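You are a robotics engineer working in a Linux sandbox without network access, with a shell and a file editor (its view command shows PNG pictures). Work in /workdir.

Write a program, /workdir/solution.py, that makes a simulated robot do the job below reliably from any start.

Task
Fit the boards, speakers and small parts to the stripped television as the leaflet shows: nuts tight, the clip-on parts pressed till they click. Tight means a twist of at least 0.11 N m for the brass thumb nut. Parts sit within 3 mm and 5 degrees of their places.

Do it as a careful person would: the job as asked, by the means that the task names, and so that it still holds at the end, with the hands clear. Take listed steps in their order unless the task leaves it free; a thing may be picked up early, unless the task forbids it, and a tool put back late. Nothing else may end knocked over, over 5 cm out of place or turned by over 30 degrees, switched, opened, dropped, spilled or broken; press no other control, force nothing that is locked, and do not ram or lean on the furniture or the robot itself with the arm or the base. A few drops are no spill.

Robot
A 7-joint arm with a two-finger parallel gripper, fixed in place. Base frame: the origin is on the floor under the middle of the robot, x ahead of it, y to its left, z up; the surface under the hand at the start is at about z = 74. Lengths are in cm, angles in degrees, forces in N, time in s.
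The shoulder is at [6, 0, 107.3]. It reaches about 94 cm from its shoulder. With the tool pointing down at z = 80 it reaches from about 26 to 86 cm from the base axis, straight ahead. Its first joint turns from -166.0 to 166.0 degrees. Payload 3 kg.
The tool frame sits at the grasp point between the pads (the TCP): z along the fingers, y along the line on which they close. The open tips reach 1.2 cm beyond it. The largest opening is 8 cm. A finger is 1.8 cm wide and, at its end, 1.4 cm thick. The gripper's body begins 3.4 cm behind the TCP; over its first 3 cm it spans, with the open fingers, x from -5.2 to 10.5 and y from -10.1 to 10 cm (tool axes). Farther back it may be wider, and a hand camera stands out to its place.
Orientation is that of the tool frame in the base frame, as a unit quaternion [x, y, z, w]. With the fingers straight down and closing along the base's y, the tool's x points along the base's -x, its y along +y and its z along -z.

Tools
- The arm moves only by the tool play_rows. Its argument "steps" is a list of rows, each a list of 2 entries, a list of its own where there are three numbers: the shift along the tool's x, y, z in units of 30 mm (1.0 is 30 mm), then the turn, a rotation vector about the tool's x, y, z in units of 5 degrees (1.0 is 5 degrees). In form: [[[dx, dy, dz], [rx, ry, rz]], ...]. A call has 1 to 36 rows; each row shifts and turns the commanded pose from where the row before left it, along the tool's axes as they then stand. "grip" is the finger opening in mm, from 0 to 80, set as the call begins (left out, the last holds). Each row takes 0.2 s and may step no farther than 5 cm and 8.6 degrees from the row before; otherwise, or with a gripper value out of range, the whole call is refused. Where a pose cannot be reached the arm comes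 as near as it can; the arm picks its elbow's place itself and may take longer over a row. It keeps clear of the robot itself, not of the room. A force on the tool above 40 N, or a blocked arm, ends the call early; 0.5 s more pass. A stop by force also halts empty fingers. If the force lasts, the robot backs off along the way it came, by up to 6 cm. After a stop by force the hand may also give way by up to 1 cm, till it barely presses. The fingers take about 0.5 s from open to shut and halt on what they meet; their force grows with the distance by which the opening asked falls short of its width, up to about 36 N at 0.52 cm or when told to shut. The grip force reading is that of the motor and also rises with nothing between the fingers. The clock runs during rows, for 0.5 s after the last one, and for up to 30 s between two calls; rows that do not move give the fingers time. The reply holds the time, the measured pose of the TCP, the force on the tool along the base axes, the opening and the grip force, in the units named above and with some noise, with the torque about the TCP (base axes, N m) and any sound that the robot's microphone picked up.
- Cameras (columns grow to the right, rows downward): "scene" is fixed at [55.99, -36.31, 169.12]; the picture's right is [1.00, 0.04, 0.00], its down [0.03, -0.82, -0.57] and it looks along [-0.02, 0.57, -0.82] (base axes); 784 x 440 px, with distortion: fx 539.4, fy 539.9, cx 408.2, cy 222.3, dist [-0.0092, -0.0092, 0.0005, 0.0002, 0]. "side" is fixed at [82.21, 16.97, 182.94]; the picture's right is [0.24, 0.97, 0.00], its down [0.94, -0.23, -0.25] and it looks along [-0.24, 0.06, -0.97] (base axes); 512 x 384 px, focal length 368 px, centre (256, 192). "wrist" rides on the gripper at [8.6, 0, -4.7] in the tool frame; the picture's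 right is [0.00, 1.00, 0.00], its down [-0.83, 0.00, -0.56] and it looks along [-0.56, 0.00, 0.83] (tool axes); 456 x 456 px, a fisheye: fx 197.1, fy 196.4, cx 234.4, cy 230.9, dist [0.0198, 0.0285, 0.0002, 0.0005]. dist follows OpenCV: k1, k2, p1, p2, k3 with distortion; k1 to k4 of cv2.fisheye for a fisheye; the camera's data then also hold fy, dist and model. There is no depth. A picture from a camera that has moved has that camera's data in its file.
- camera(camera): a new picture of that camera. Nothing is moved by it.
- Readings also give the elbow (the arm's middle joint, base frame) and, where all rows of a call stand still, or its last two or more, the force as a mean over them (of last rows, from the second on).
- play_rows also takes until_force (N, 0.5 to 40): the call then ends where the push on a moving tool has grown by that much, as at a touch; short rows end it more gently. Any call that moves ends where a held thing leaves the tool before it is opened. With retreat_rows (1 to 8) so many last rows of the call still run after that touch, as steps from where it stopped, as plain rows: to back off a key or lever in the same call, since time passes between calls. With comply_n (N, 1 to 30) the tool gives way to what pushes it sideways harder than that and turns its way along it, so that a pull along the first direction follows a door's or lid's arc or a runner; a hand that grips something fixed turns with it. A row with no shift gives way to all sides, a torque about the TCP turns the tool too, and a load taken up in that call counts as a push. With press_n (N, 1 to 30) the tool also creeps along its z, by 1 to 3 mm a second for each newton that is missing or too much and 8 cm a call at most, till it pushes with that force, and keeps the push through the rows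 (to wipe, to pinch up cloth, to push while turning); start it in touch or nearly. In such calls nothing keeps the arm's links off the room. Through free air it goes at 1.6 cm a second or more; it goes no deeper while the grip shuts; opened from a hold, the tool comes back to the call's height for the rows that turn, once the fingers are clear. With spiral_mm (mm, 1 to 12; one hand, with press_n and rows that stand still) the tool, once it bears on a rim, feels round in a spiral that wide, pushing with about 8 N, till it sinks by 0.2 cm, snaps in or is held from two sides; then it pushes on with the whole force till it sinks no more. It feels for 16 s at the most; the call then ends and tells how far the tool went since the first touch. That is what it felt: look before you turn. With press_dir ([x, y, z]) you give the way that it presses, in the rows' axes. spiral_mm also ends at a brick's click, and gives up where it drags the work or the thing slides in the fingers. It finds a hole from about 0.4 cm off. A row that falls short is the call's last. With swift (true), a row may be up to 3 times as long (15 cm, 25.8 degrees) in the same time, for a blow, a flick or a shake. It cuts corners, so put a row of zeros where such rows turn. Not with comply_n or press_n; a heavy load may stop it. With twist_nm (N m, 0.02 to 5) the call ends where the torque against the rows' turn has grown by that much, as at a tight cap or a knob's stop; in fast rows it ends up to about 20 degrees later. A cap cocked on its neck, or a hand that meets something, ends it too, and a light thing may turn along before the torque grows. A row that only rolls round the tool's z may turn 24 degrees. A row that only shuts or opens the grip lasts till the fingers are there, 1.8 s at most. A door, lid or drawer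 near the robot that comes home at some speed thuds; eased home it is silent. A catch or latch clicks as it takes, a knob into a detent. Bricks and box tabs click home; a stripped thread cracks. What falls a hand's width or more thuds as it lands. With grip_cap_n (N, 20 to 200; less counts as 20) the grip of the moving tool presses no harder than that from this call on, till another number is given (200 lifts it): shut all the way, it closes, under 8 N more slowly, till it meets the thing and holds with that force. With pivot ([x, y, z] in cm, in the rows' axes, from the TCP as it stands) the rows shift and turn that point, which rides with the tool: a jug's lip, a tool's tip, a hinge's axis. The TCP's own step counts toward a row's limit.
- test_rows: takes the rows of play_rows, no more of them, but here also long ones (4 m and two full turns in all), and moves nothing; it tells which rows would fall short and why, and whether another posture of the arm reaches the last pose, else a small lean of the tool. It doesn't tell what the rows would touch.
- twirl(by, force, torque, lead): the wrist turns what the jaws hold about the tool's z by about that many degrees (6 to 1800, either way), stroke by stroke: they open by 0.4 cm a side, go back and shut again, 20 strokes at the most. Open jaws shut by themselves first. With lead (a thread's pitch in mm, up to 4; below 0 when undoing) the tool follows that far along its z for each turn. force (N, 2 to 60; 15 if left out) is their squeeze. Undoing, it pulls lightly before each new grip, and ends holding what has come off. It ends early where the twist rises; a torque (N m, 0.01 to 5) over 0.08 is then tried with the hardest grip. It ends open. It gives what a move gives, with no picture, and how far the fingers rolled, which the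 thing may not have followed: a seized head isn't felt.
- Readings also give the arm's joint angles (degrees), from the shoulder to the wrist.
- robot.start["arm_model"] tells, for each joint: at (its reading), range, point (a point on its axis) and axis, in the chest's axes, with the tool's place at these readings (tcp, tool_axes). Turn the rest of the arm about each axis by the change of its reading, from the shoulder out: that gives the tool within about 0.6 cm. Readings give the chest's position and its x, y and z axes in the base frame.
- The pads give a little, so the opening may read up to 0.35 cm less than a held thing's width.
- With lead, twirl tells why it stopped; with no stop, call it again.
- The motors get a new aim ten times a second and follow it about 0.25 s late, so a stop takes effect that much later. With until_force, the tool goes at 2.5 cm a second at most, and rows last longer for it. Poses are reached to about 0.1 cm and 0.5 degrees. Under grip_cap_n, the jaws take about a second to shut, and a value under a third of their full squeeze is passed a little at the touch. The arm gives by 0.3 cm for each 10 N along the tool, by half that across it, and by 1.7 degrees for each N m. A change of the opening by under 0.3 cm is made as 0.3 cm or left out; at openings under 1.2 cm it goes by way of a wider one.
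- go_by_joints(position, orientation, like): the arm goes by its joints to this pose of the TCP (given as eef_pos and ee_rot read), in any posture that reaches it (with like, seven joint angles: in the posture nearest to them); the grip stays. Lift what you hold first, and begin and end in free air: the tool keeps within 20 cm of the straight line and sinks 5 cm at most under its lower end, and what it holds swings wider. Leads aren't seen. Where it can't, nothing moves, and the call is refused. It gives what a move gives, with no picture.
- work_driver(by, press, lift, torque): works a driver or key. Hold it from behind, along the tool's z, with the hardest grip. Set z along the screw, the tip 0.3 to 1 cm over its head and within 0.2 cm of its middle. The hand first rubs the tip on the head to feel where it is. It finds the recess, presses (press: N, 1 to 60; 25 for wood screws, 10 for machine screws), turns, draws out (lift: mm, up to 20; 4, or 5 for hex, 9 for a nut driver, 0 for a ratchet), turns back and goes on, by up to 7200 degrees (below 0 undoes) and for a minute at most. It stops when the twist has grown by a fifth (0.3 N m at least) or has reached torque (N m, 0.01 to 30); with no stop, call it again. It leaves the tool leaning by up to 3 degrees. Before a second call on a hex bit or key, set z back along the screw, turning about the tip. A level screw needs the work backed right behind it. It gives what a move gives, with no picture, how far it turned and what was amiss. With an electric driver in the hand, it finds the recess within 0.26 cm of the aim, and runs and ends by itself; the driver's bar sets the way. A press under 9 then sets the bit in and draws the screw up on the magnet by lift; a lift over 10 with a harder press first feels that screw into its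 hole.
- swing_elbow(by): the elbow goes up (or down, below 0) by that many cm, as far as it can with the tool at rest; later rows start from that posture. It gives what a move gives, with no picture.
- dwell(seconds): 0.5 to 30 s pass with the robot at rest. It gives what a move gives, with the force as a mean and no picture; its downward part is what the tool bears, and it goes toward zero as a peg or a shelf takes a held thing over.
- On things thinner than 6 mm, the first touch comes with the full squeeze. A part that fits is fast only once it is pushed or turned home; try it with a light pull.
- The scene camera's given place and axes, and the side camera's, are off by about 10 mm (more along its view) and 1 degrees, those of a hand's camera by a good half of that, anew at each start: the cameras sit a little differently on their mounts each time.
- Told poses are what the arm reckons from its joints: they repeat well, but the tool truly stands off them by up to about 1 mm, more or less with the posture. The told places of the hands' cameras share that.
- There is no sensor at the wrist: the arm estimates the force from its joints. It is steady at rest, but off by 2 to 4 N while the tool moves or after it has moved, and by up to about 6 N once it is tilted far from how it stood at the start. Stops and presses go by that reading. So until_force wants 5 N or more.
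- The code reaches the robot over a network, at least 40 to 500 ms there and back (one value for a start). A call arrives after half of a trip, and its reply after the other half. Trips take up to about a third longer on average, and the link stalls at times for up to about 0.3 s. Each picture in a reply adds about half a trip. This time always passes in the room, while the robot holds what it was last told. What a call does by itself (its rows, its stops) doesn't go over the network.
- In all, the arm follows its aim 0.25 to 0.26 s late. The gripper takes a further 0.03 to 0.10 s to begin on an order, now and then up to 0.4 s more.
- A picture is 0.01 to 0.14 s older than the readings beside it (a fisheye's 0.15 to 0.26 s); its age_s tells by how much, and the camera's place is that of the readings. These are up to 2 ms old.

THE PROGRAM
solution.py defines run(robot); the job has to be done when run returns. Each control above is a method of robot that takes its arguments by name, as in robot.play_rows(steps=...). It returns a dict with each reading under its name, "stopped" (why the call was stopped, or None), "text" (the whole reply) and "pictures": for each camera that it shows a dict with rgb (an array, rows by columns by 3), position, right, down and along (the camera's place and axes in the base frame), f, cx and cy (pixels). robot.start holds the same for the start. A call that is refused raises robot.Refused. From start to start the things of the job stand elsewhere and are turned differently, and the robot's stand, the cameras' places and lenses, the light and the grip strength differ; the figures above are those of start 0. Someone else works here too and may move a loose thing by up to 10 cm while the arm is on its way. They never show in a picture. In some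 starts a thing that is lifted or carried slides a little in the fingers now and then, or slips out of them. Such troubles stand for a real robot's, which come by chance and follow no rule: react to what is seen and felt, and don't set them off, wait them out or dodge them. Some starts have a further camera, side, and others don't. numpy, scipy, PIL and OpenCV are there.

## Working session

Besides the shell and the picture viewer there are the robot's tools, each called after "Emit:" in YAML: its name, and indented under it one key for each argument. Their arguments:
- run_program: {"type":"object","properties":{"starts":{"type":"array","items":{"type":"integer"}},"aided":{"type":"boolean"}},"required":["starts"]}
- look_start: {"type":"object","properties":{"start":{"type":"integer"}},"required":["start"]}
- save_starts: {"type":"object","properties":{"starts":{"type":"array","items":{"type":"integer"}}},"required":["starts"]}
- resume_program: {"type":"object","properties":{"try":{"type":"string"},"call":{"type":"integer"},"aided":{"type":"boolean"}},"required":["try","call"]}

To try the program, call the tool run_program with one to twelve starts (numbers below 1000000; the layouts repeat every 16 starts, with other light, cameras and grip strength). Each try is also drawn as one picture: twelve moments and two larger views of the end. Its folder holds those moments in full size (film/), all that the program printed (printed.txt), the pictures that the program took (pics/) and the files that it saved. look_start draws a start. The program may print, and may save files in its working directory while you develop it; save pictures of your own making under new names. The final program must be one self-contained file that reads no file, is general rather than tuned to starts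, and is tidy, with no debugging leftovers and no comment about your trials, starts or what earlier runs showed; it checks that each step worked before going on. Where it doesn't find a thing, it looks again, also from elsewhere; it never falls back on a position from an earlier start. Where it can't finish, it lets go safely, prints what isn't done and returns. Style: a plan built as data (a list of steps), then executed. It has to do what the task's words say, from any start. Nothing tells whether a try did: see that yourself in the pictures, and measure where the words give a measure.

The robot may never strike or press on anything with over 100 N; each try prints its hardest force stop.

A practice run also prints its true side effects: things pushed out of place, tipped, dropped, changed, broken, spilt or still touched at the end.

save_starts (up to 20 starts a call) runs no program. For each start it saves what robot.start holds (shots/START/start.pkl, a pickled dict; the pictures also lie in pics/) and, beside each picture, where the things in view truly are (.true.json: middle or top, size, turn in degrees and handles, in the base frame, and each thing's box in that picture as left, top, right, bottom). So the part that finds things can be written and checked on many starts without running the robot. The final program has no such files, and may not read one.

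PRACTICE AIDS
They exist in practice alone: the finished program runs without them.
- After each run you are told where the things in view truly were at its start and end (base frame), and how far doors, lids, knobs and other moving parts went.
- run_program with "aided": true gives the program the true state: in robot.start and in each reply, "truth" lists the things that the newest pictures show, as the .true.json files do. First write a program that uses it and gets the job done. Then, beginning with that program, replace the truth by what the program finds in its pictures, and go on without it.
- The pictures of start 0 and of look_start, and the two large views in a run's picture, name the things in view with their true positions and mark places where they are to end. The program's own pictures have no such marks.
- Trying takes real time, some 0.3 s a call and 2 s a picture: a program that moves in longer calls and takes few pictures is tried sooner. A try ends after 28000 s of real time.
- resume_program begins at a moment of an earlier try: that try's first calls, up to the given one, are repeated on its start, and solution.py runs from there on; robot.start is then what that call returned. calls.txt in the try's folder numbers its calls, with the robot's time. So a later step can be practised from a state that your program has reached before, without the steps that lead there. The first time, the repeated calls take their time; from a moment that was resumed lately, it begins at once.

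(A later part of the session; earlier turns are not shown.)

```bash
cd /workdir/dev; cat m5_hand.py m6_eyes.py
```

```text
# ---------------------------------------------------------------- the hand's bulk

TIP, FINGER_WIDTH, PAD_WIDTH = 1.2, 1.8, 1.3
FINGER_STEPS = ((1.4, TIP), (1.75, 0.6), (2.2, -0.4), (2.7, -1.3))   # thickness, and how far ahead it reaches


def crust(xs, ys, zs, step=0.9):
    """Points over the faces of a box."""
    ticks = [np.linspace(a, b, math.ceil((b - a) / step) + 1) for a, b in (xs, ys, zs)]
    points = np.stack(np.meshgrid(*ticks), -1).reshape(-1, 3)
    return points[((points == points.min(0)) | (points == points.max(0))).any(1)]


BODY = np.vstack([crust((-2.2, 2.2), (-10.2, 10.2), (-4.5, -3.4)), crust((-5.2, 3.3), (-10.2, 10.2), (-10, -4.5), 1.2),
                  crust((3.3, 9.9), (-1.8, 1.8), (-9, -5.1)), crust((-6, 6), (-8, 8), (-28, -10), 3)])
SHUT = np.vstack([crust((-1, 1), (-thick, thick), (reach - 0.5, reach), 0.5) for thick, reach in FINGER_STEPS])


def finger_points(opening):
    return np.array([(x, side * (opening / 2 + y), z) for side in BOTH for x in (-0.9, 0, 0.9)
                     for y, z in ((0, TIP),) + FINGER_STEPS])


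def bulk(opening):
    return np.vstack([BODY, finger_points(opening)])


# ---------------------------------------------------------------- choosing a grip

LEANS = (0, 12, -12, 22, -22, -28, 33, -33, -38, 41, -43, 46, 50)   # degrees about the closing line; above 0 the camera is up
ROOMS = ((0.6, 0.3, 0), (0.4, 0.2, 0.15), (0.25, 0.1, 0.5))   # gap beside each pad, clearance, and the cost of so little
TOPPLING = ((-0.6, -1.1), (0, -1.1), (1.2, -0.4), (3.2, -0.1))   # the fingertips' way past a top edge: ahead and up
CATCH = 0.9   # how far under a part's top the fingertips reach to push it along
ALONG = np.linspace(0, 1, 25)[:, None, None]

Grip = collections.namedtuple("Grip", "pinch G opening cost")   # G: the tool's pose in the part's frame
Way = collections.namedtuple("Way", "start grip goal cost")     # the part's pose before and after


def settle_fingers(pinch, axes, scene):
    """The best grip with given axes of the tool that keeps the fingers off a scene, all in the part's frame."""
    T = pose(pinch.mid, axes)
    xs, ys = np.arange(-3, 3.01, 0.1), np.arange(0.06, 3.7, 0.1)
    grid = np.stack(np.meshgrid(xs, np.concatenate([ys, -ys]), [0]), -1)[:, :, 0]
    grid[..., 1] += np.sign(grid[..., 1]) * pinch.width / 2
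    eye = apply(T, -1e4 * Z)
    depth = cast_scene(scene, eye, unit(apply(T, grid) - eye).reshape(-1, 3))[0]
    depth = depth.reshape(2, len(ys), len(xs)).min(0) - 1e4
    across, _, ahead = (pinch.face @ axes).T
    best = None
    for spare, clear, price in ROOMS:
        spare = min(spare, (8 - pinch.width) / 2)
        fronts = np.max([np.where(ys < thick + spare + clear, reach, -9) for thick, reach in FINGER_STEPS], 0)
        free = np.minimum(depth - fronts[:, None], 9).min(0)
        half = round((FINGER_WIDTH / 2 + clear) / 0.1)
        deepest = np.lib.stride_tricks.sliding_window_view(free, 2 * half + 1).min(1) - clear / 2 - 0.07
        x = xs[half:-half, None] + np.zeros(8)
        z = np.minimum(deepest[:, None], ahead.min() + 0.9) - np.arange(8) * 0.15
        abreast = abs(across - x[..., None]) < PAD_WIDTH / 2
        on_pad = abreast & (abs(ahead - z[..., None] - 0.3) < 0.9)
        share = on_pad.mean(-1) * pinch.area / min(pinch.area, 1.2) * (abreast.mean(-1) * np.ptp(across) > 0.35)
        cost = 2 * (1 - np.minimum(share, 0.8)) ** 2 - 0.1 * share + 0.15 * abs(x) + 0.03 * z + price + pinch.cost
        at = np.unravel_index(cost.argmin(), cost.shape)
        if share[at] > 0.2 and (best is None or cost[at] < best.cost):
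            best = Grip(pinch, T @ pose((x[at], 0, z[at])), pinch.width + 2 * spare, cost[at])
    return best


def approaches(part):
    """Each way to come at a part from above: its pose, the pinch, the tool's axes in its frame, and the lean."""
    for T in part.kind.twins(part.T):
        for pinch, side in itertools.product(part.kind.pinches, BOTH):
            closing = side * pinch.axis
            if abs(T[2, :3] @ closing) < 0.6 and (side > 0 or part.kind.folds or abs(T[2, 2]) < 0.9):
                down = -T[2, :3] * (pinch.axis == 0)
                down = np.sign(down) * (abs(down) == abs(down).max())
                for lean in LEANS:
                    yield T, pinch, np.array([np.cross(closing, down), closing, down]).T @ turn(Y, lean), lean


FLOOR = Solid([block("mat", 0, 0, 40, 40, (-1, 0))])


def turns_left(axes):
    """About how many quarter turns it takes to stand a part with these axes upright."""
    up = axes[2]
    return 2.5 * max(-up[2], 0) + 1.3 * abs(up[0]) + abs(up[1])


def on_floor(kind, axes):
    return pose(-Z * (kind.skin @ axes[2]).min(), axes)


def tippings(part):
    """Each way to take a part and put it on a floor, with or without a quarter turn that the hand's lean all but makes."""
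    kind, options = part.kind, []
    for (T, pinch, axes, lean), quarter in itertools.product(approaches(part), (0, 90, -90)):
        rest = downward(0) @ turn(Y, lean + quarter) @ axes.T
        if any(np.allclose(abs(rest[2]), abs(r[2]), atol=0.1) for r in kind.rests):
            for reached in LEANS if quarter or lean < -35 else [lean]:
                short = abs(lean + quarter - reached)
                goal = on_floor(kind, downward(0) @ turn(Y, reached) @ axes.T)
                cost = 3 * turns_left(rest) + short / 25 + (abs(lean) + abs(reached)) / 200
                drops = () if short > 25 else (0, 0.5) if quarter else (0,)
                options += [(cost + drop, T, pinch, axes, raised(goal, drop)) for drop in drops]
    return options


def next_picks(part):
    """Rough poses of the tool for tipping on a part that has been let go over a floor; none if it will stand upright."""
    up = part.T[:3, abs(part.T[2, :3]).argmax()]
    rest = on_floor(part.kind, Rotation.from_rotvec(swing(up * np.sign(up[2]), Z)).as_matrix() @ part.T[:3, :3])
    rest = shifted(rest, -apply(rest, part.kind.solid.centre) * (1, 1, 0))
    options = tippings(Part(part.kind, rest)) if rest[2, 2] < 0.9 else []
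    lowest = min((cost + pinch.cost for cost, _, pinch, _, _ in options), default=0)
    tools = [T @ pose(pinch.mid, axes) for cost, T, pinch, axes, _ in options if cost + pinch.cost < lowest + 0.05]
    return [raised(T, max(1.5 - T[2, 3], 0)) for T in tools[::len(tools) // 6 + 1]]


class Planner:
    """Chooses how to take a part and where it goes, within the arm's reach and clear of everything."""

    def __init__(self, world, linkage, part):
        self.world, self.linkage, self.part = world, linkage, part
        self.scene, self.relief = world.scene(part), world.relief(part)
        self.known = {}

    def strain(self, T):
        """The cost of bringing the tool to a pose along its z, and of lifting it from there."""
        if self.relief.clearance(apply(T, BODY)) < 0.3:
            return math.inf
        failed = sum(distance < 2 and degrees < 20 for distance, degrees in (gap(T, P) for P in self.part.failures))
        return max(self.linkage.strain(P) for P in (T, T @ pose(-3 * Z), raised(T, 3))) + 3 * failed

    def rough_strain(self, T):
        key = T.round(2).tobytes()
            self.known[key] = self.linkage.strain(T @ pose(-1.6 * Z))

    def best(self, options, round_goal, strain_at_goal):
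        """The cheapest of some (cost, pose of the part, pinch, axes of the tool, goal) whose fingers have room."""
        found, lowest = None, math.inf
        bounds = [cost + pinch.cost + self.rough_strain(T @ pose(pinch.mid, axes))
                  + (self.rough_strain(goal @ pose(pinch.mid, axes)) if round_goal is self.scene else 0)
                  for cost, T, pinch, axes, goal in options]
        for tried, k in enumerate(np.argsort(bounds)):
            if bounds[k] + 0.15 >= lowest or (found and tried > 300):
                break
            cost, T, pinch, axes, goal = options[k]
            scene = [(solid, inverse(T) @ P) for solid, P in self.scene + [(self.part.kind.solid, T)]]
            grip = settle_fingers(pinch, axes, scene + [(solid, inverse(goal) @ P) for solid, P in round_goal])
            if grip and cost + grip.cost < lowest:
                cost += grip.cost + self.strain(T @ grip.G) + strain_at_goal(goal @ grip.G)
                if cost < lowest:
                    found, lowest = Way(T, grip, goal, cost), cost
        return found

    def to_seat(self, seat, steepest):
        """The way that takes the part to its seat in one go, with the tool no more aslant there than `steepest`."""
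        kind, options = self.part.kind, []
        goals = kind.twins(seat)[::1 if kind.folds else 3]
        for T, pinch, axes, _ in approaches(self.part):
            slant = angle(axes[:, 2], -Z)
            if slant <= steepest:
                options += [(slant / 12 + gap(T, goal)[1] / 600, T, pinch, axes, goal) for goal in goals]
        return self.best(options, self.scene, self.strain)

    def to_floor(self, options):
        return self.best(options, [(FLOOR, pose())], lambda T: 0 if apply(T, BODY)[:, 2].min() > 0.5 else math.inf)

    def to_bench(self, near):
        """The way that sets the part down on an open piece of the mat, as much more upright as one go can make it."""
        options = tippings(self.part)
        for _ in range(3):
            way = self.to_floor(options)
            if not way:
                break
            goal = self.free_place(way.goal, way.grip.G, near)
            if goal is not None:
                return way._replace(goal=goal)
            options = [option for option in options if not np.allclose(option[-1][2], way.goal[2], atol=0.01)]
        return None

    def to_topple(self):
        """The tool's poses for pushing a lying part over onto its foot with the fingers' sides, and their opening."""
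        part = self.part
        skin, way = apply(part.T, part.kind.skin), unit(-part.T[:3, 2] * (1, 1, 0))
        edge = part.centre * (1, 1, 0) + way * ((skin - part.centre) @ way).min() + Z * skin[:, 2].max()
        opening = max(np.ptp(skin @ np.cross(way, Z)) - 5, 0)
        arc = [edge + way * (ahead - FINGER_WIDTH / 2) + Z * (TIP + up) for ahead, up in TOPPLING]
        swept = np.vstack([skin + way * ahead + 0.2 * Z for ahead in (0, 2, 4)])
        paths = [[pose(place, downward(heading(way) + yaw)) for place in arc] for yaw in (0, 180)]
        path = min(paths, key=lambda path: sum(map(self.strain, path)))
        fingers = np.vstack([apply(T, finger_points(opening)) for T in path])
        if abs(part.T[2, 2]) < 0.2 and self.relief.clearance(np.vstack([swept, fingers])) > 0 and max(map(self.strain, path)) < 1:
            return path, opening
        return None

    def behind(self, axes, shift, aside):
        """The cost and the pose of the shut fingers, with given axes, behind the part's top for a push by `shift`."""
        part, relief, ahead = self.part, self.relief, unit(shift)
        skin, fingers = apply(part.T, part.kind.skin), SHUT @ axes.T
        level = skin[:, 2].max() - CATCH
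        crown, tips = skin[skin[:, 2] > level], fingers[fingers[:, 2] < fingers[:, 2].min() + CATCH]
        crown = crown[np.linalg.norm(crown - min(crown, key=lambda p: math.dist(p[:2], part.centre[:2])), axis=1) < 2.8]
        place = (crown.mean(0) - tips.mean(0)) * (1, 1, 0) + (level - tips[:, 2].min()) * Z
        place += ahead * ((crown @ ahead).min() - ((tips + place) @ ahead).max() - 0.4) + aside * np.cross(Z, ahead)
        swept = fingers + place + ALONG * shift
        rise = max((relief.heights[relief.cells(swept)] + 0.2 - swept[..., 2]).max(),
                   0.31 - relief.clearance(BODY @ axes.T + place + ALONG[::4] * shift).min(), 0)
        T = pose(place + rise * Z, axes)
        if rise > CATCH - 0.35 or part.kind.solid.distance(apply(inverse(part.T) @ T, SHUT)).min() < 0.15:
            return math.inf, T
        askew = abs(aside) + abs(ahead @ axes[:, 1]) + angle(axes[:, 2], -Z) / 40
        return rise + askew + max(self.strain(T), self.strain(shifted(T, shift))), T

    def to_push(self):
        """A pose of the shut fingers behind the part, and the shift that brings it to where it can be taken."""
        part, relief, shoulder = self.part, self.relief, self.linkage.shoulder
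        skin, outward = apply(part.T, part.kind.skin), heading(part.centre - shoulder)
        room = distance_transform_edt((relief.heights > 0) & (relief.heights < skin[:, 2].min() + 0.3)) * relief.STEP
        tools = [turn(turn(Z, outward) @ Y, -lean) @ downward(outward + roll)
                 for lean in (0, 15, 28, 36, 43) for roll in range(90, 361, 30)]

        def drawback(shift):
            end = part.centre + shift
            return max(np.linalg.norm((end - shoulder)[:2]) - 62, 0) / 3 - min(room[relief.cells(end)], 8)

        fallback = None
        for shift in sorted((turn(Z, yaw) @ X * far for yaw in range(0, 360, 15) for far in (4, 7, 10)), key=drawback):
            swept = skin + 0.8 * unit(shift) + ALONG * shift
            if room[relief.cells(part.centre + shift)] and (relief.heights[relief.cells(swept)] < swept[..., 2] + 0.3).all():
                choices = (self.behind(axes, shift, aside) for axes in tools for aside in (0, -0.8, 0.8))
                cost, T = min(choices, key=lambda pair: pair[0])
                if cost < math.inf:
                    if self.to_floor(tippings(Part(part.kind, shifted(part.T, shift)))):
                        return T, shift
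                    if not fallback and drawback(shift) < drawback(0 * shift):
                        fallback = T, shift
        return fallback

    def free_place(self, lying, G, near):
        """A pose like `lying` on the open mat or on rails, where the tool can leave the part and take it again."""
        relief, kind, mat = self.relief, self.part.kind, self.world.frame[2, 3] + MAT_TOP
        lying = shifted(lying, -apply(lying, kind.solid.centre) * (1, 1, 0))
        room = distance_transform_edt(abs(relief.heights - mat) < 0.1)[::6, ::6] * relief.STEP
        spots = relief.grid[::6, ::6] * (1, 1, 0) + mat * Z
        open_enough = room > min(kind.solid.radius + 1, 6)
        spots, room = spots[open_enough], room[open_enough]
        if kind.solid.radius > 6:
            spots, room = np.vstack([spots, apply(self.world.frame, ON_RAILS)]), np.append(room, [9] * len(ON_RAILS))
        out = np.linalg.norm((spots - self.linkage.shoulder)[:, :2], axis=-1)
        costs = (np.linalg.norm(spots - near, axis=-1) / 25 + abs(out - 52) / 12
                 + np.maximum(kind.solid.radius + 3 - room, 0))
        next_tools = next_picks(Part(kind, lying))
        found, lowest = None, math.inf
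        for cost, spot in sorted(zip(costs, spots), key=lambda pair: pair[0]):
            for yaw in range(0, 360, 20) if cost + 0.1 < lowest else ():
                there = pose(spot, turn(Z, yaw))
                T = there @ lying
                if relief.clearance(np.vstack([apply(T @ G, finger_points(4)), apply(T, kind.skin) + 0.2 * Z])) > 0.05:
                    total = cost + self.strain(T @ G)
                    if total < lowest:
                        total += min((self.strain(there @ tool) for tool in next_tools), default=0)
                    if total < lowest:
                        found, lowest = T, total
        return found
# ---------------------------------------------------------------- getting about and looking

REST = 6   # still rows after which the arm is steady enough for a picture


class Scout:
    """Takes the hand about the bench, clear of what is on it, and finds things."""

    def __init__(self, robot):
        self.arm = Arm(robot)
        self.home, self.world = self.arm.tool, None
        self.held = self.in_hand = None

    @property
    def clutter(self):
        """The height up to which a part may stand where none is known."""
        return self.world.frame[2, 3] + MAT_TOP + 1.8

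    def travel(self, goal, rest=REST, **options):
        """Go to a pose, high enough over everything on the way."""
        arm, frame = self.arm, self.world.frame
        relief = self.world.relief(self.held)
        points = bulk(max(arm.opening, options.get("grip", 0) / 10))
        if self.held:
            points = np.vstack([points, apply(self.in_hand, self.held.kind.skin)])

        def needs(*poses):
            """For the poses along a way, their heights and the heights that they need."""
            way = [T for A, B in zip(poses, poses[1:]) for T in arm.between(A, B, 1.2, 7)]
            heights = np.array([T[2, 3] for T in way])
            return heights, heights + 1.2 - [relief.clearance(apply(T, points), self.clutter) for T in way]

        for _ in range(3):
            arm.untwist(frame[2, 3] + 18)
            start = arm.tool
            front = [shifted(T, frame[:3, 1] * min(-4 - apply(inverse(frame), T[:3, 3])[1], 0)) for T in (start, goal)]
            heights, needed = needs(start, goal)
            way = [start, goal]
            if (needed > heights).any():
                height, detour = needed.max(), needs(start, *front, goal)[1].max()
                if detour < height - 4:
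                    way, height = [start, *front, goal], detour
                way = [raised(T, max(height - T[2, 3], 0)) for T in way] + [goal]
            way = [T for before, T in zip([start] + way, way) if max(gap(before, T)) > 0.01] or [goal]
            pace = dict(step=4.5, degrees=8) if self.held else dict(step=9, degrees=20, swift=True)
            if arm.go(*way, eased=True, rest=rest, **pace, **options):
                return arm.lift_elbow()
            if arm.reply["stopped"]:
                break
        raise Trouble(f"the arm did not get where it was sent ({arm.reply['stopped'] or 'out of reach'})")

    def vantage(self, spot, distance, earlier=(), slants=(45, 33)):
        """A tool pose from which the camera sees a spot, from as new a side as may be."""
        arm, relief, points = self.arm, self.world.relief(self.held), bulk(8)
        outward = heading(spot - arm.shoulder)
        choices = []
        for roll, slant, lean, more in itertools.product(range(90, 361, 30), (*slants, 15, 0, -12), (0, 20, -20), (0, 1.5, 3, 6)):
            axes = downward(outward + roll)
            side = turn(axes[:, 1], -slant) @ Z
            axes = turn(turn(Z, outward) @ Y, -lean) @ axes
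            T = pose(spot + side * (distance + more) - axes @ CAMERA, axes)
            if angle(-side, axes @ (-0.56, 0, 0.83)) < 48:
                novelty = min([angle(side, view.eye - spot) for view in earlier] + [70])
                cost = abs(arm.split(T)[6] - arm.split(arm.tool)[6]) / 25 + abs(lean) / 2 + 3 * more - novelty
                choices.append((cost + 12 * (slant not in slants), len(choices), T))
        for _, _, T in sorted(choices):
            if relief.clearance(apply(T, points), self.clutter) > 1.2 and arm.linkage.strain(T) < 0.7:
                return T
        raise Trouble("there is no place to look from")

    def look_from(self, T):
        self.travel(T, **({} if self.held else dict(grip=80)))
        return self.arm.look()

    def look_round(self, spot, distance, count, views=(), slants=(45, 33)):
        """Views of a spot from several sides."""
        views = list(views)
        while len(views) < count:
            views.append(self.look_from(self.vantage(spot, distance, views, slants)))
        return views

    def find_chassis(self):
        """The rough pose of the chassis, looked for from the start's place and then round the robot."""
        arm = self.arm
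        views = [arm.look()]
        outward = heading(arm.tool[:3, 3] - arm.shoulder)
        for aside in (-35, -70, -105, 35, None):
            score, frame = spot_chassis(views)
            if score > 0.6:
                return frame
            if aside is not None:
                place = arm.shoulder * (1, 1, 0) + turn(Z, outward + aside) @ (45, 0, 108)
                arm.go(pose(place, downward(outward + aside + 180)), rest=REST)
                views.append(arm.look())
        raise Trouble("the television is nowhere to be seen")

    def look_over(self, frame, u, v, height, yaw=0, tilt=(0, 0, 0)):
        """A view from over a point of the chassis's plane toward its back, if the arm gets there."""
        axes = downward(yaw - 90)
        T = frame @ pose((u, v, height) - axes @ CAMERA, axes @ Rotation.from_rotvec(tilt, degrees=True).as_matrix())
        if self.arm.linkage.strain(T) > 1.5:
            return []
        return [self.look_from(T)]

    def get_bearings(self):
        """Find the chassis, feel its height and calibrate the camera on it; gives the views that this took."""
        arm = self.arm
        frame = self.find_chassis()
        self.world = World(frame)
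        views = self.look_over(frame, 0, -18, 32)
        frame = spot_chassis(views)[1] if views else frame
        self.world = World(frame)
        views += self.look_over(frame, -19, -18, 22) + self.look_over(frame, 0, -18, 22) + self.look_over(frame, 19, -18, 22)
        self.world.find_leaflet(views)
        for place in CALIBRATION_PLACES:
            views += self.look_over(frame, *place)
        over = frame @ pose((11.5, -6.5, TIP + 1.5), downward(-90))
        self.travel(raised(over, 3), rest=0, grip=0)
        arm.go(over, rest=3)
        touched = not arm.go(raised(over, -4), step=0.15, until_force=6)
        frame = raised(frame, arm.tool[2, 3] - TIP - frame[2, 3])
        arm.go(raised(over, 3))
        trials = [calibrate(views, frame @ pose(back * Y)) for back in (0, -1.2, 1.2, 2.4)]
        mount, seen = max(trials, key=lambda trial: trial[1].share)
        log("calibrated", [round(t[1].share, 2) for t in trials], (seen.T[:3, 3] - frame[:3, 3]).round(2), mount[:3])  #dev
        if not touched or seen.share < 0.3:
            raise Trouble("the camera could not be calibrated on the chassis")
        arm.mount, self.world = mount, World(seen.T)
        for view in views:
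            view.correct(mount)
        self.world.find_leaflet(views[:4])
        return views[:4]

    def keep_up(self, views):
        """Update the chassis's pose from some views or, if it has been shifted, from afar; whether the views sufficed."""
        world = self.world
        if world.follow_chassis(views):
            return True
        views = [view for u in (0, -12, 12) for view in self.look_over(world.frame, u, -18, 28)]
        rough = spot_chassis(views)[1]
        if not world.follow_chassis(views) and not world.follow_chassis(views, raised(rough, world.frame[2, 3] - rough[2, 3])):
            raise Trouble("the chassis is no longer where it was")
        return False

    def survey(self, whole=False):
        """Views of the two ends of the bench, or of all of it."""
        frame, views = self.world.frame, []
        for u in (-19, 0, 19) if whole else ():
            views += self.look_over(frame, u, -18, 22)
        for side in (1, -1):
            views += self.look_over(frame, 38 * side, -18, 22)
            views += self.look_round(apply(frame, (36 * side, 7, 0)), 23, 1, slants=(15, 0))
        return views


# the camera's place over the chassis, and the turn and tilt of the tool
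CALIBRATION_PLACES = [(0, -4, 20, -80), (0, -12, 20, 0, (25, 0, 0)), (0, -12, 20, 0, (-25, 0, 0)),
                      (0, -8, 20, 0, (0, 25, 0)), (0, -4, 20, 80), (-11, -7, 12), (11, -7, 12)]
```

```bash
cd /workdir/dev; cat m7_find.py m8_handle.py
```

```text
# ---------------------------------------------------------------- keeping track of the parts

SURE, LIKELY = 0.6, 0.45   # scores of a part's pose: one that ends the search, and one that does if no better turns up


class Finder(Scout):
    """Knows where the loose parts lie, and looks for them again when they are not there."""

    def __init__(self, robot):
        super().__init__(robot)
        self.views = []   # the latest close views

    def enter(self, kinds, views):
        """Enter a part for each of a list of kinds, the bulkiest first, where the views suggest that it lies."""
        world = self.world
        for kind in sorted(dict.fromkeys(kinds), key=lambda kind: -kind.solid.bulk):
            count = kinds.count(kind)
            seen = [s.T for s in world.search(kind, views, count + 6) if self.within_reach(s.centre)]
            world.parts += [Part(kind, T) for T in (seen + [None] * count)[:count]]

    def take_stock(self, kinds, views):
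        """Find out where the parts lie. The larger ones could be in the hand's way, so each gets a close look."""
        self.enter([kind for kind in kinds if kind.solid.bulk > 8], views)
        for again, part in itertools.product((False, True), self.world.parts):
            if part.T is None or not again:
                with contextlib.suppress(Trouble):
                    self.locate(part)
        self.enter([kind for kind in kinds if kind.solid.bulk <= 8], views)

    def within_reach(self, spot):
        return np.linalg.norm((spot - self.arm.shoulder)[:2]) < 95

    def look_at(self, part, count=3, views=()):
        return self.look_round(part.centre, 9.5 + 1.1 * part.kind.solid.radius, count, views)

    def inspect(self, part):
        """Look closely where a part is thought to be; gives the score of the pose found, 0 if there is none."""
        self.views = []
        for count in (3, 4, 5):
            self.views = self.look_at(part, count, self.views)
            best, score, margin = self.world.identify(part, self.views)
            log("identify", part.kind.name, f"{score:.2f}/{best.share:.2f}/{margin:.2f}", err(part.kind, best.T))  #dev
            if score < 0.35 or best.share < 0.15:
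                return 0
            part.T = best.T
            if not self.world.vacant(part.kind, part.centre):
                return score / 2
            if margin > 0.05 and score > LIKELY and best.share > 0.22:
                break
        return score * (best.share > 0.22)

    def leads(self, part):
        """Poses at which a part may be, from ever wider searches."""
        world, kind = self.world, part.kind
        if part.T is not None:
            last = part.centre
            yield part.T
            wider = self.views + self.look_round(last, 22, 2, slants=(33, 15))
            yield from [s.T for s in world.search(kind, wider, 6, [part], last, 14) if s.share > 0.1][:2]
        views = self.survey(whole=True)
        yield from [s.T for s in world.search(kind, views, 10, [part]) if self.within_reach(s.centre)][:4]

    def locate(self, part):
        """Find a part and its exact pose."""
        highest, likeliest = LIKELY, None
        for T in self.leads(part):
            part.T = T
            score = self.inspect(part)
            if score > SURE:
                return self.refine_neighbours(part)
            if score > highest:
                highest, likeliest = score, part.T
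        part.T = likeliest
        if likeliest is None:
            raise Trouble(f"the {part.kind.name} is nowhere to be found")

    def refine_neighbours(self, part):
        """Use the close views of a part for the poses of the loose parts round it."""
        for other in self.world.parts:
            if other is not part and other.T is not None and not other.fitted:
                if other.kind.solid.distance(apply(inverse(other.T), [part.centre]))[0] < part.kind.solid.radius + 4.5:
                    best, score, _ = self.world.identify(other, self.views)
                    if score > LIKELY and best.share > 0.15:
                        other.T = best.T
# ---------------------------------------------------------------- taking parts up and putting them down

STANDOFF = 3   # from here the hand comes at a part along its fingers
TOUCH = 6      # the least force that tells of a touch
EMPTY = 0.15   # an opening under this holds nothing
SEEN = 0.2     # the share of its edges that a part shows at the least where it is


class Handler(Finder):
    """Takes parts, puts them down and turns them upright."""

    def __init__(self, robot):
        super().__init__(robot)
        self.way = None   # by which the held part was taken

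    def feel(self):
        if self.held and self.arm.opening < EMPTY:
            raise Trouble(f"the {self.held.kind.name} slipped out of the fingers")

    def move(self, goal, **options):
        """A short straight move; whether it got there."""
        arrived = self.arm.go(goal, **options)
        self.feel()
        return arrived

    def creep(self, goal):
        """Come down to a pose in short moves, each of which steers out what the joints' friction has left."""
        for left in (0.6, 0.3, 0):
            self.move(raised(goal, left))

    def pick(self, part, way):
        """Take a part with the grip of a way and lift it; False, with the hand drawn back, if it is fast."""
        arm, kind, grip = self.arm, part.kind, way.grip
        self.travel(way.start @ grip.G @ pose(-STANDOFF * Z), grip=round(10 * grip.opening, 1))
        spread = np.array([0.05, 0.05, 0.03, 0.3, 0.3, 1])
        seen = fit([arm.look()], kind.solid, way.start, self.world.scene(part), spread, about=pose(part.centre))
        log("pick", desc(way), f"share {seen.share:.2f} moved", (apply(seen.T, kind.solid.centre) - part.centre).round(2))  #dev
        if seen.share < 0.12:
            raise Trouble(f"the {kind.name} is no longer where it was")
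        goal, back = seen.T @ grip.G, arm.tool
        for left in (1.8, 0.7, 0):
            if not arm.go(goal @ pose(-left * Z), step=0.3, until_force=TOUCH + 2) and gap(arm.tool, goal)[0] > 0.25:
                log("blocked", gap(arm.tool, goal)[0], arm.force)  #dev
                arm.go(back)
                part.failures.append(goal)
                raise Trouble(f"the fingers met something on their way to the {kind.name}")
        arm.grip(0)
        log("shut", arm.opening, "for", round(grip.pinch.width, 2), six(inverse(goal) @ arm.tool), arm.reply["finger_force"])  #dev
        if not max(grip.pinch.width - 0.3, EMPTY) < arm.opening < grip.pinch.width + 0.15:
            arm.grip(grip.opening)
            arm.go(back)
            part.failures.append(goal)
            raise Trouble(f"the fingers did not shut on the {kind.name} as meant")
        off = inverse(arm.tool) @ goal
        self.held, self.way, self.in_hand = part, way, pose(off[:3, 3] * (1, 0, 1)) @ inverse(grip.G)
        taken = arm.tool
        if not self.move(raised(taken, 2.5), step=0.5, until_force=2 * TOUCH) and gap(arm.tool, taken)[0] < 1.5:
            log("stuck", gap(arm.tool, taken)[0], said(arm))  #dev
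            self.move(taken)
            self.let_go()
        return self.held is part

    def see_held(self, view):
        """Correct the held part's pose in the hand: it may have slid along the fingers or swung between them."""
        part, scene = self.held, self.world.scene(self.held)
        spread, fits = np.array([0.03, 0.04, 0.06, 0.4, 1.2, 0.4]), []
        for slide, swung in itertools.product((0, 0.2, -0.2, 0.45, -0.45), (0, 5, -5, 11, -11)):
            T = view.tool @ pose(slide * Z, turn(Y, swung)) @ self.in_hand
            seen = fit([view], part.kind.solid, T, scene, spread, (3, 2), about=view.tool)
            fits.append((seen.share * (1 - 0.25 * abs(slide)) / (1.5 if swung else 1), seen))
        best = max(fits, key=lambda pair: pair[0])[1]
        log("held", f"{fits[0][1].share:.2f}>{best.share:.2f}", six(inverse(view.tool) @ best.T @ inverse(self.in_hand)), err(part.kind, best.T))  #dev
        if best.share > SEEN:
            self.in_hand = inverse(view.tool) @ best.T
        part.T = view.tool @ self.in_hand

    def let_go(self):
        """Open the fingers and draw them back."""
        arm, part = self.arm, self.held
        part.T, self.held = arm.tool @ self.in_hand, None
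        arm.grip(self.way.grip.opening)
        log("open", arm.force, arm.sounds)  #dev
        arm.go(arm.tool @ pose(-STANDOFF * Z), step=0.8)

    def set_down(self, T):
        """Put the held part down in a pose on the bench."""
        goal = T @ inverse(self.in_hand)
        self.travel(raised(goal, 1.3), rest=2)
        self.move(raised(goal, -1), step=0.15, until_force=TOUCH)
        log("set down", round(self.arm.tool[2, 3] - goal[2, 3], 2), self.arm.force)  #dev
        self.let_go()

    def topple(self, part, path, opening):
        """Push a lying part over onto its foot."""
        self.travel(raised(path[0], STANDOFF), rest=2, grip=round(10 * opening, 1))
        if self.move(path[0], step=0.3, until_force=TOUCH + 2):
            self.arm.play([row for A, B in zip(path, path[1:]) for row in self.arm.rows([B], 0.5, 8, start=A)])
            part.T = shifted(part.T, (path[-1] - path[1])[:3, 3] * (1, 1, 0))
        log("toppled", said(self.arm))  #dev
        self.move(raised(self.arm.tool, STANDOFF))

    def push(self, part):
        """Push a part that cannot be taken to where it can; whether there was a way to."""
        arm, plan = self.arm, Planner(self.world, self.arm.linkage, part).to_push()
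        if plan:
            start, shift = plan
            self.travel(raised(start, 2), rest=2, grip=0)
            if self.move(start, step=0.2, until_force=TOUCH + 2):
                self.move(shifted(start, shift), step=0.4, until_force=2 * TOUCH)
                part.T = shifted(part.T, (arm.tool - start)[:3, 3] * (1, 1, 0))
            else:
                part.failures.append(start)
            log("pushed", (self.world.frame[:3, :3].T @ shift).round(1), round(angle(start[:3, 2], -Z)), (arm.tool[:3, 3] - start[:3, 3] - shift).round(1), said(arm))  #dev
            self.move(raised(arm.tool, STANDOFF))
        return bool(plan)

    def regain(self):
        """After a mishap: lift the hand, and put back what it still holds or note where that fell."""
        arm, part = self.arm, self.held
        if part and arm.opening < EMPTY:
            part.T, self.held = arm.tool @ self.in_hand, None
            skin = apply(part.T, part.kind.skin)
            part.T = raised(part.T, (self.world.floor(skin) - skin[:, 2]).max())
        arm.go(raised(arm.tool, 2))
        if self.held:
            try:
                self.set_down(self.way.start)
            except Trouble:
                if arm.opening > EMPTY:
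                    arm.go(raised(arm.tool, -12), step=0.4, until_force=TOUCH)
                self.let_go()

    def shift(self, part, way):
        if not self.pick(part, way):
            raise Trouble(f"the {part.kind.name} does not come up")
        self.set_down(way.goal)

    def bring_on(self, part, near):
        """Turn a part more upright or put it out in the open; whether there was a way to."""
        planner = Planner(self.world, self.arm.linkage, part)
        way, nudge = planner.to_bench(near), planner.to_topple()
        if nudge and not (way and turns_left(way.goal) < turns_left(way.start) - 0.3):
            self.topple(part, *nudge)
        elif way:
            self.shift(part, way)
        return bool(way or nudge)

    def make_room(self, part):
        """Move the nearest loose part that can be moved away from a part; whether there was one."""
        def away(other):
            return other.kind.solid.distance(apply(inverse(other.T), [part.centre]))[0] - part.kind.solid.radius

        others = [p for p in self.world.parts if p is not part and p.T is not None and not p.fitted and away(p) < 6]
        for other in sorted(others, key=away):
            self.locate(other)
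            if away(other) > 6 or self.bring_on(other, self.world.frame[:3, 3]):
                return True
        return False
```

```bash
cd /workdir/dev; cat m9_fit.py x_rec.py
```

```text
# ---------------------------------------------------------------- fitting parts

PUSHES = (12, 18, 24, 30)   # the forces with which a clip is tried in turn
GIVE = 0.03                 # by which the arm yields for each newton
PITCH, THREAD = 0.07, 0.4   # of a nut's thread, and how far the nut goes down it
TWISTS = (0.18, 0.18, 0.18, 0.18, 0.16, 0.14)   # N m, asked for in turn; the last ones are for a weak grip
NUT_GRIP = 2.05             # the TCP's height over a nut's foot at which the circling fingers pass over the board's parts


class Fitter(Handler):
    """Fits parts to the chassis."""

    def seat_of(self, step):
        return self.world.chassis @ pose(step.place)

    def hover(self, step, axes):
        """Bring the held part over its seat, turned by `axes` on it, and look.

        Gives the tool's pose with the part seated, and the height over that at which the part would meet a rim.
        """
        for _ in range(2):
            goal = self.seat_of(step) @ pose(axes=axes)
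            rim = -min(self.world.relief(self.held).clearance(apply(goal, step.kind.skin)), 0)
            view = self.look_from(raised(goal, rim + 1.3) @ inverse(self.in_hand))
            self.see_held(view)
            if self.keep_up([view]):
                return self.seat_of(step) @ pose(axes=axes) @ inverse(self.in_hand), rim
        raise Trouble(f"the chassis does not show past the {step.kind.name}")

    def lower(self, goal, rim, doubt, search):
        """Lower the held part and feel round while it stands higher than `doubt`; gives its height over its seat."""
        arm = self.arm
        self.creep(raised(goal, rim + 0.3))
        log("over", (arm.tool[:3, 3] - goal[:3, 3]).round(2), round(rim, 2))  #dev
        self.move(raised(goal, -0.6), step=0.12, until_force=TOUCH)
        log("down", (arm.tool[:3, 3] - goal[:3, 3]).round(2), said(arm))  #dev
        before, height = math.inf, arm.tool[2, 3] - goal[2, 3]
        while doubt < height < before - 0.2 and not arm.clicked:
            arm.press(9, spiral_mm=search)
            self.feel()
            log("spiral", (arm.tool[:3, 3] - goal[:3, 3]).round(2), said(arm))  #dev
            before, height = height, arm.tool[2, 3] - goal[2, 3]
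        return height

    def ease(self):
        """Take the push off the tool."""
        self.move(raised(self.arm.tool, GIVE * max(self.arm.force[2] - 3, 0)))

    def push_home(self, step):
        """Press ever harder till a clip clicks; a part without one is just pressed down."""
        arm = self.arm
        for force in PUSHES if step.hold == CLIP else PUSHES[:1]:
            if not arm.clicked:
                arm.press(force)
                log("press", force, arm.tool[:3, 3].round(2), said(arm))  #dev
        if step.hold == CLIP and not arm.clicked:
            arm.go(raised(arm.tool, -6 * GIVE), step=0.06, rest=3)
            log("press on", arm.tool[:3, 3].round(2), said(arm))  #dev
        self.ease()

    def start_thread(self, goal):
        """Turn a nut that sits on its stud by most of a turn; whether it then holds against a light pull."""
        arm = self.arm
        arm.roll(90, pace=12, press_n=TOUCH, pivot=self.in_hand[:3, 3].tolist())
        log("turned", (apply(arm.tool, self.in_hand[:3, 3]) - apply(goal, self.in_hand[:3, 3])).round(2), said(arm))  #dev
        self.ease()
        turned = arm.tool
        self.move(raised(turned, 0.9), step=0.1, until_force=TOUCH + 1)
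        holds = arm.tool[2, 3] - turned[2, 3] < 0.65
        log("pulled", round(arm.tool[2, 3] - turned[2, 3], 2), said(arm))  #dev
        if holds:
            self.move(turned)
        return holds

    def seat(self, step, way):
        """Put the held part in its place, and press or screw it on; whether it clicked or came tight."""
        arm = self.arm
        axes = self.world.chassis[:3, :3].T @ way.goal[:3, :3]
        if step.hold == SCREW:
            axes = turn(Z, 335 - arm.split(way.goal @ way.grip.G)[6]) @ axes
        for search, doubt in ((3, 0.23), (4, 0.1), (6, 0.1)):
            arm.sounds.clear()
            goal, rim = self.hover(step, axes)
            if step.hold == SCREW:
                if self.lower(goal, rim, doubt + 0.24, search) < THREAD + 0.3 and self.start_thread(goal):
                    self.let_go()
                    return self.tighten(step, THREAD - 0.05)
            elif self.lower(goal, rim, doubt, search) < max(0.33, rim / 3) or arm.clicked:
                self.push_home(step)
                self.let_go()
                return arm.clicked
            self.move(raised(arm.tool, rim + 1.3 + goal[2, 3] - arm.tool[2, 3]), step=0.4)
        raise Trouble(f"the {step.kind.name} does not go into its place")

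    def thumb(self, step, part):
        """Press a part that sits in its place home with the shut fingers."""
        arm, solid = self.arm, part.kind.solid
        top = apply(part.T, Z * solid.top(np.zeros(3))) + TIP * Z
        goal = min((pose(top, downward(heading(part.T[:3, 0]) + yaw)) for yaw in (0, 90, 180, 270)), key=arm.linkage.strain)
        self.travel(raised(goal, 1.5), rest=2, grip=0)
        self.creep(raised(goal, 0.4))
        self.move(raised(goal, -1), step=0.12, until_force=TOUCH)
        self.push_home(step)
        self.move(raised(arm.tool, STANDOFF), step=0.8)

    def tighten(self, step, height):
        """Twirl a nut that stands at some height on its stud till it is tight, then try it with the hardest grip.

        Gives whether the twist rose to that of a tight nut.
        """
        arm, tight = self.arm, False
        for twist_asked in TWISTS:
            place = self.seat_of(step)[:3, 3] + (height + NUT_GRIP) * Z
            goal = pose(place, downward(heading(place - arm.shoulder) + 280))
            self.travel(raised(goal, 1.5), rest=2, grip=26)
            self.creep(goal)
            stroke = dict(by=180, force=60) if tight else dict(by=1080, force=15 if height else 60)
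            reply = arm.read(arm.robot.twirl(lead=10 * PITCH, torque=twist_asked, **stroke))
            log("twirl", (arm.tool[:3, 3] - goal[:3, 3]).round(2), round(height, 2), reply["joint angles"][6], said(arm))  #dev
            height = max(height - PITCH * abs(reply.get("fingers rolled", 0)) / 360, 0)
            self.world.follow_chassis([arm.look()])
            self.move(raised(arm.tool, STANDOFF), step=0.8)
            arm.roll(-100, pace=20)
            rose = "torque" in (reply["stopped"] or "")
            if reply["stopped"] and (tight or not rose):
                break
            tight = tight or rose
        return tight

    def measure(self, step, part):
        """Look at a seat from two sides; gives how the part stands off it, or None if it is not in there."""
        kind, left = part.kind, inverse(self.seat_of(step)) @ part.T
        twin = min(kind.twins(np.eye(4)), key=lambda T: gap(T, left)[1])
        part.T, part.fitted = self.seat_of(step) @ twin, True
        views = self.look_at(part, 2)
        self.keep_up(views)
        seat, spread = self.seat_of(step), np.array([0.15] * 3 + [3] * 3)
        guesses = [twin, raised(twin, 0.35), left] + [pose(axes=turn(Z, 180))] * (kind.folds == 1)
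        seen = max((fit(views, kind.solid, seat @ T, self.world.scene(part), spread, (5, 3, 2)) for T in guesses),
                   key=lambda f: f.share)
        off = inverse(seat) @ seen.T @ inverse(twin)
        log("check", f"{seen.share:.2f}/{seen.trace:.2f}", six(off), err(part.kind, seen.T), self.arm.sounds)  #dev
        there = np.linalg.norm(off[:2, 3]) < 0.25 and off[2, 3] < THREAD + 0.1 and kind.apart(seen.T, seat)[1] < 8
        if max(seen.share, 0.65 * seen.trace) > SEEN and there:
            return off
        part.T = seen.T if seen.share > SEEN else seat @ left
        return None

    def secure(self, step, part, fast):
        """See that a part that was left in its place is there and fast, and finish it if it is not fast yet."""
        for tries_left in (2, 1, 0):
            off = self.measure(step, part)
            if off is None:
                break
            down = off[2, 3] < 0.17 and angle(off[:3, 2], Z) < (2 if part.kind.folds else 5)
            if {CLIP: fast, SCREW: fast and down, REST_ON: down}[step.hold]:
                return
            if tries_left and step.hold == SCREW:
                fast = self.tighten(step, max(off[2, 3], 0))
            elif tries_left:
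                self.thumb(step, part)
                fast = self.arm.clicked
        part.fitted = False
        raise Trouble(f"the {part.kind.name} does not sit fast in its place")

    def advance(self, step):
        """Do the next thing that a step needs: fit a part, or get one ready for that. Whether the step is done."""
        seat = self.seat_of(step)

        def effort(part):
            return math.inf if part.T is None else 3 * turns_left(part.T) + np.linalg.norm(part.centre - seat[:3, 3]) / 50

        for part in sorted((p for p in self.world.parts if p.kind is step.kind and not p.fitted), key=effort):
            self.locate(part)
            way = Planner(self.world, self.arm.linkage, part).to_seat(seat, 5 if step.hold == SCREW else 25)
            if way:
                fast = self.seat(step, way) if self.pick(part, way) else step.hold == CLIP
                self.secure(step, part, fast)
                return True
            if self.bring_on(part, seat[:3, 3]) or self.make_room(part) or self.push(part):
                return False
        raise Trouble(f"there is no way to take the {step.kind.name}")

    def carry_out(self, step):
        """Work at a step till it is done, beginning afresh after a mishap."""
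        troubles = []
        for _ in range(16):
            try:
                if self.advance(step):
                    return
            except Exception as trouble:
                log("trouble", trouble if isinstance(trouble, Trouble) else traceback.format_exc(), self.arm.opening)  #dev
                troubles.append(str(trouble))
                self.regain()
                if len(troubles) == 8:
                    break
        raise Trouble(troubles[-1] if troubles else f"the {step.kind.name} could not be turned upright")

    def prepare(self, kinds):
        """Learn where the chassis and the parts are, looking a second time if the first does not tell."""
        try:
            views = self.get_bearings()
        except Trouble:
            self.arm.mount = np.zeros(9)
            self.arm.go(raised(self.arm.tool, max(self.home[2, 3] - self.arm.tool[2, 3], 0)), self.home, rest=REST, grip=80)
            views = self.get_bearings()
        self.take_stock(kinds, views + self.survey())

    def withdraw(self):
        """Put down what the hand holds, and take the hand up and away from the work."""
        if self.held:
            self.regain()
        if self.world:
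            self.look_over(self.world.frame, 0, -14, 26)


# ---------------------------------------------------------------- the plan

REST_ON, CLIP, SCREW = "rests", "clicks", "is screwed tight"
Step = collections.namedtuple("Step", "kind place hold")   # the place is in the chassis's frame
PLAN = [
    *(Step(SPACER, (x, y, 0), REST_ON) for x, y in STUDS),
    Step(MAIN_BOARD, (10, 1.4, 1.2), REST_ON),
    *(Step(NUT, (x, y, 1.36), SCREW) for x, y in STUDS),
    Step(SOCKET_PLATE, (18.6, 1.4, 0), CLIP),
    Step(HEAT_SINK, (9.2, 2.2, 1.47), CLIP),
    Step(INLET, (-17, -5.5, 0), CLIP),
    Step(SUPPLY_BOARD, (-12.8, 2.2, 0.92), CLIP),
    Step(TIMING_BOARD, (-2, 5.2, 0.4), REST_ON),
    Step(SHIELD, (-2, 5.2, 0), CLIP),
    Step(SPEAKER, (-12, -10.4, 0), CLIP),
    Step(SPEAKER, (12, -10.4, 0), CLIP),
    Step(SADDLE, (-7, -5.8, 0), CLIP),
    Step(SADDLE, (-0.5, -4, 0), CLIP),
    Step(KEY_BLOCK, (0, -10.6, 0), CLIP),
]


def run(robot):
    robot = Recorder(robot)  #dev
    fitter, left = Fitter(robot), list(PLAN)
    robot.S = fitter  #dev
    try:
        fitter.prepare([step.kind for step in PLAN])
        while left:
            robot.tag = len(PLAN) - len(left); robot.save(); log("==", robot.tag, left[0].kind.name, round(time.time() - robot.t0))  #dev
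            fitter.carry_out(left[0])
            left.pop(0)
        print("All parts are fitted.")
    except Exception as trouble:
        log("FAIL", trouble if isinstance(trouble, Trouble) else traceback.format_exc())  #dev
        print(f"Stopped: {trouble}. Not fitted: {', '.join(step.kind.name for step in left)}.")
    try:
        fitter.withdraw()
    except Exception as trouble:
        print(f"The hand could not be taken clear: {trouble}.")
    robot.save()  #dev
import pickle, time, traceback, re
np.set_printoptions(precision=2,suppress=True,linewidth=200)
REC=None
class Recorder:
    "development only: keeps picture data and truth"
    def __init__(s,robot):
        global REC; REC=s
        s.r=robot; s.start=robot.start; s.Refused=robot.Refused; s.pics=[]; s.truth=[]; s.tag=''; s.last=robot.start; s.times={}; s.n=0; s.t0=time.time(); s.states=[]; s.S=None; s.replies=[]
    def __getattr__(s,name):
        f=getattr(s.r,name)
        def call(**kw):
            t=time.time(); s.n+=1; d=f(**kw); a=s.times.setdefault(name,[0,0]); a[0]+=1; a[1]+=time.time()-t
            if isinstance(d,str): return d
            if 'eef_pos' in d: s.last=d; s.replies.append((s.n,name,{k:v for k,v in kw.items() if k!='steps'},len(kw.get('steps',())),d['text']))
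            if name=='camera':
                p={k:v for k,v in d['pictures'][kw['camera']].items() if k!='rgb'}; s.truth=d.get('truth') or []; S=s.S
                st=S and S.world and dict(parts=[(q.kind.name,q.T,q.fitted) for q in S.world.parts],frame=S.world.chassis,held=S.held and S.world.parts.index(S.held),in_hand=S.in_hand)
                s.pics.append(dict(n=s.n,tag=s.tag,pic=p,pos=s.last['eef_pos'],rot=s.last['ee_rot'],w=s.last['gripper_width'],t=s.last['t'],truth=d.get('truth'),state=st))
            return d
        return call
    def save(s):
        S=s.S; W=S.world
        pickle.dump(dict(pics=s.pics,replies=s.replies,TV=W.frame,mount=S.arm.mount,leaf=W.fixed[2][1],parts=[(q.kind.name,q.T,q.fitted) for q in W.parts]),open('log.pkl','wb'))
class Abort(BaseException): pass
BUGS=[]
def log(*a):
    with open('dev.txt','a') as f: print(f"{REC.n:4d} {REC.last['t']:5.0f}",*a,file=f)
    if any('Traceback' in str(x) for x in a):
        BUGS.append(1)
        if len(BUGS)==3: raise Abort
def six(D): return np.r_[D[:3,3].round(2),Rotation.from_matrix(D[:3,:3]).as_rotvec(degrees=True).round(1)]
def said(arm):
    r=arm.reply; std={'stopped','text','t','eef_pos','ee_rot','contact_force','moment','gripper_width','finger_force','joint angles','elbow','chest position','chest axes','pictures','truth'}
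    return f"F{arm.force.round(0)} w{arm.opening} {r['stopped'] or ''} {({k:v for k,v in r.items() if k not in std} or '')}"
def desc(way):
    g=way.grip; A=way.start@g.G
    return f"ax{'XYZ'[g.pinch.axis.argmax()]} o{g.opening:.1f} G{g.G[:3,3].round(1)} sl{angle(g.G[:3,2],-Z):.0f} tilt{angle(A[:3,2],-Z):.0f} c{way.cost:.2f}"
def err(kind,T):
    c=apply(T,kind.solid.centre); key={'thumb nut':'nut','cable saddle':'saddle','key block':'key','socket plate':'plate'}.get(kind.name,kind.name)
    tr=[t for t in REC.truth if key in t['name']]
    if not tr: return f"t{angle(T[:3,2],Z):.0f}"
    t=min(tr,key=lambda t:np.linalg.norm(c-t['centre'])); return f"t{angle(T[:3,2],Z):.0f}/{t['tilt']} e{(c-t['centre']).round(1)}"
```

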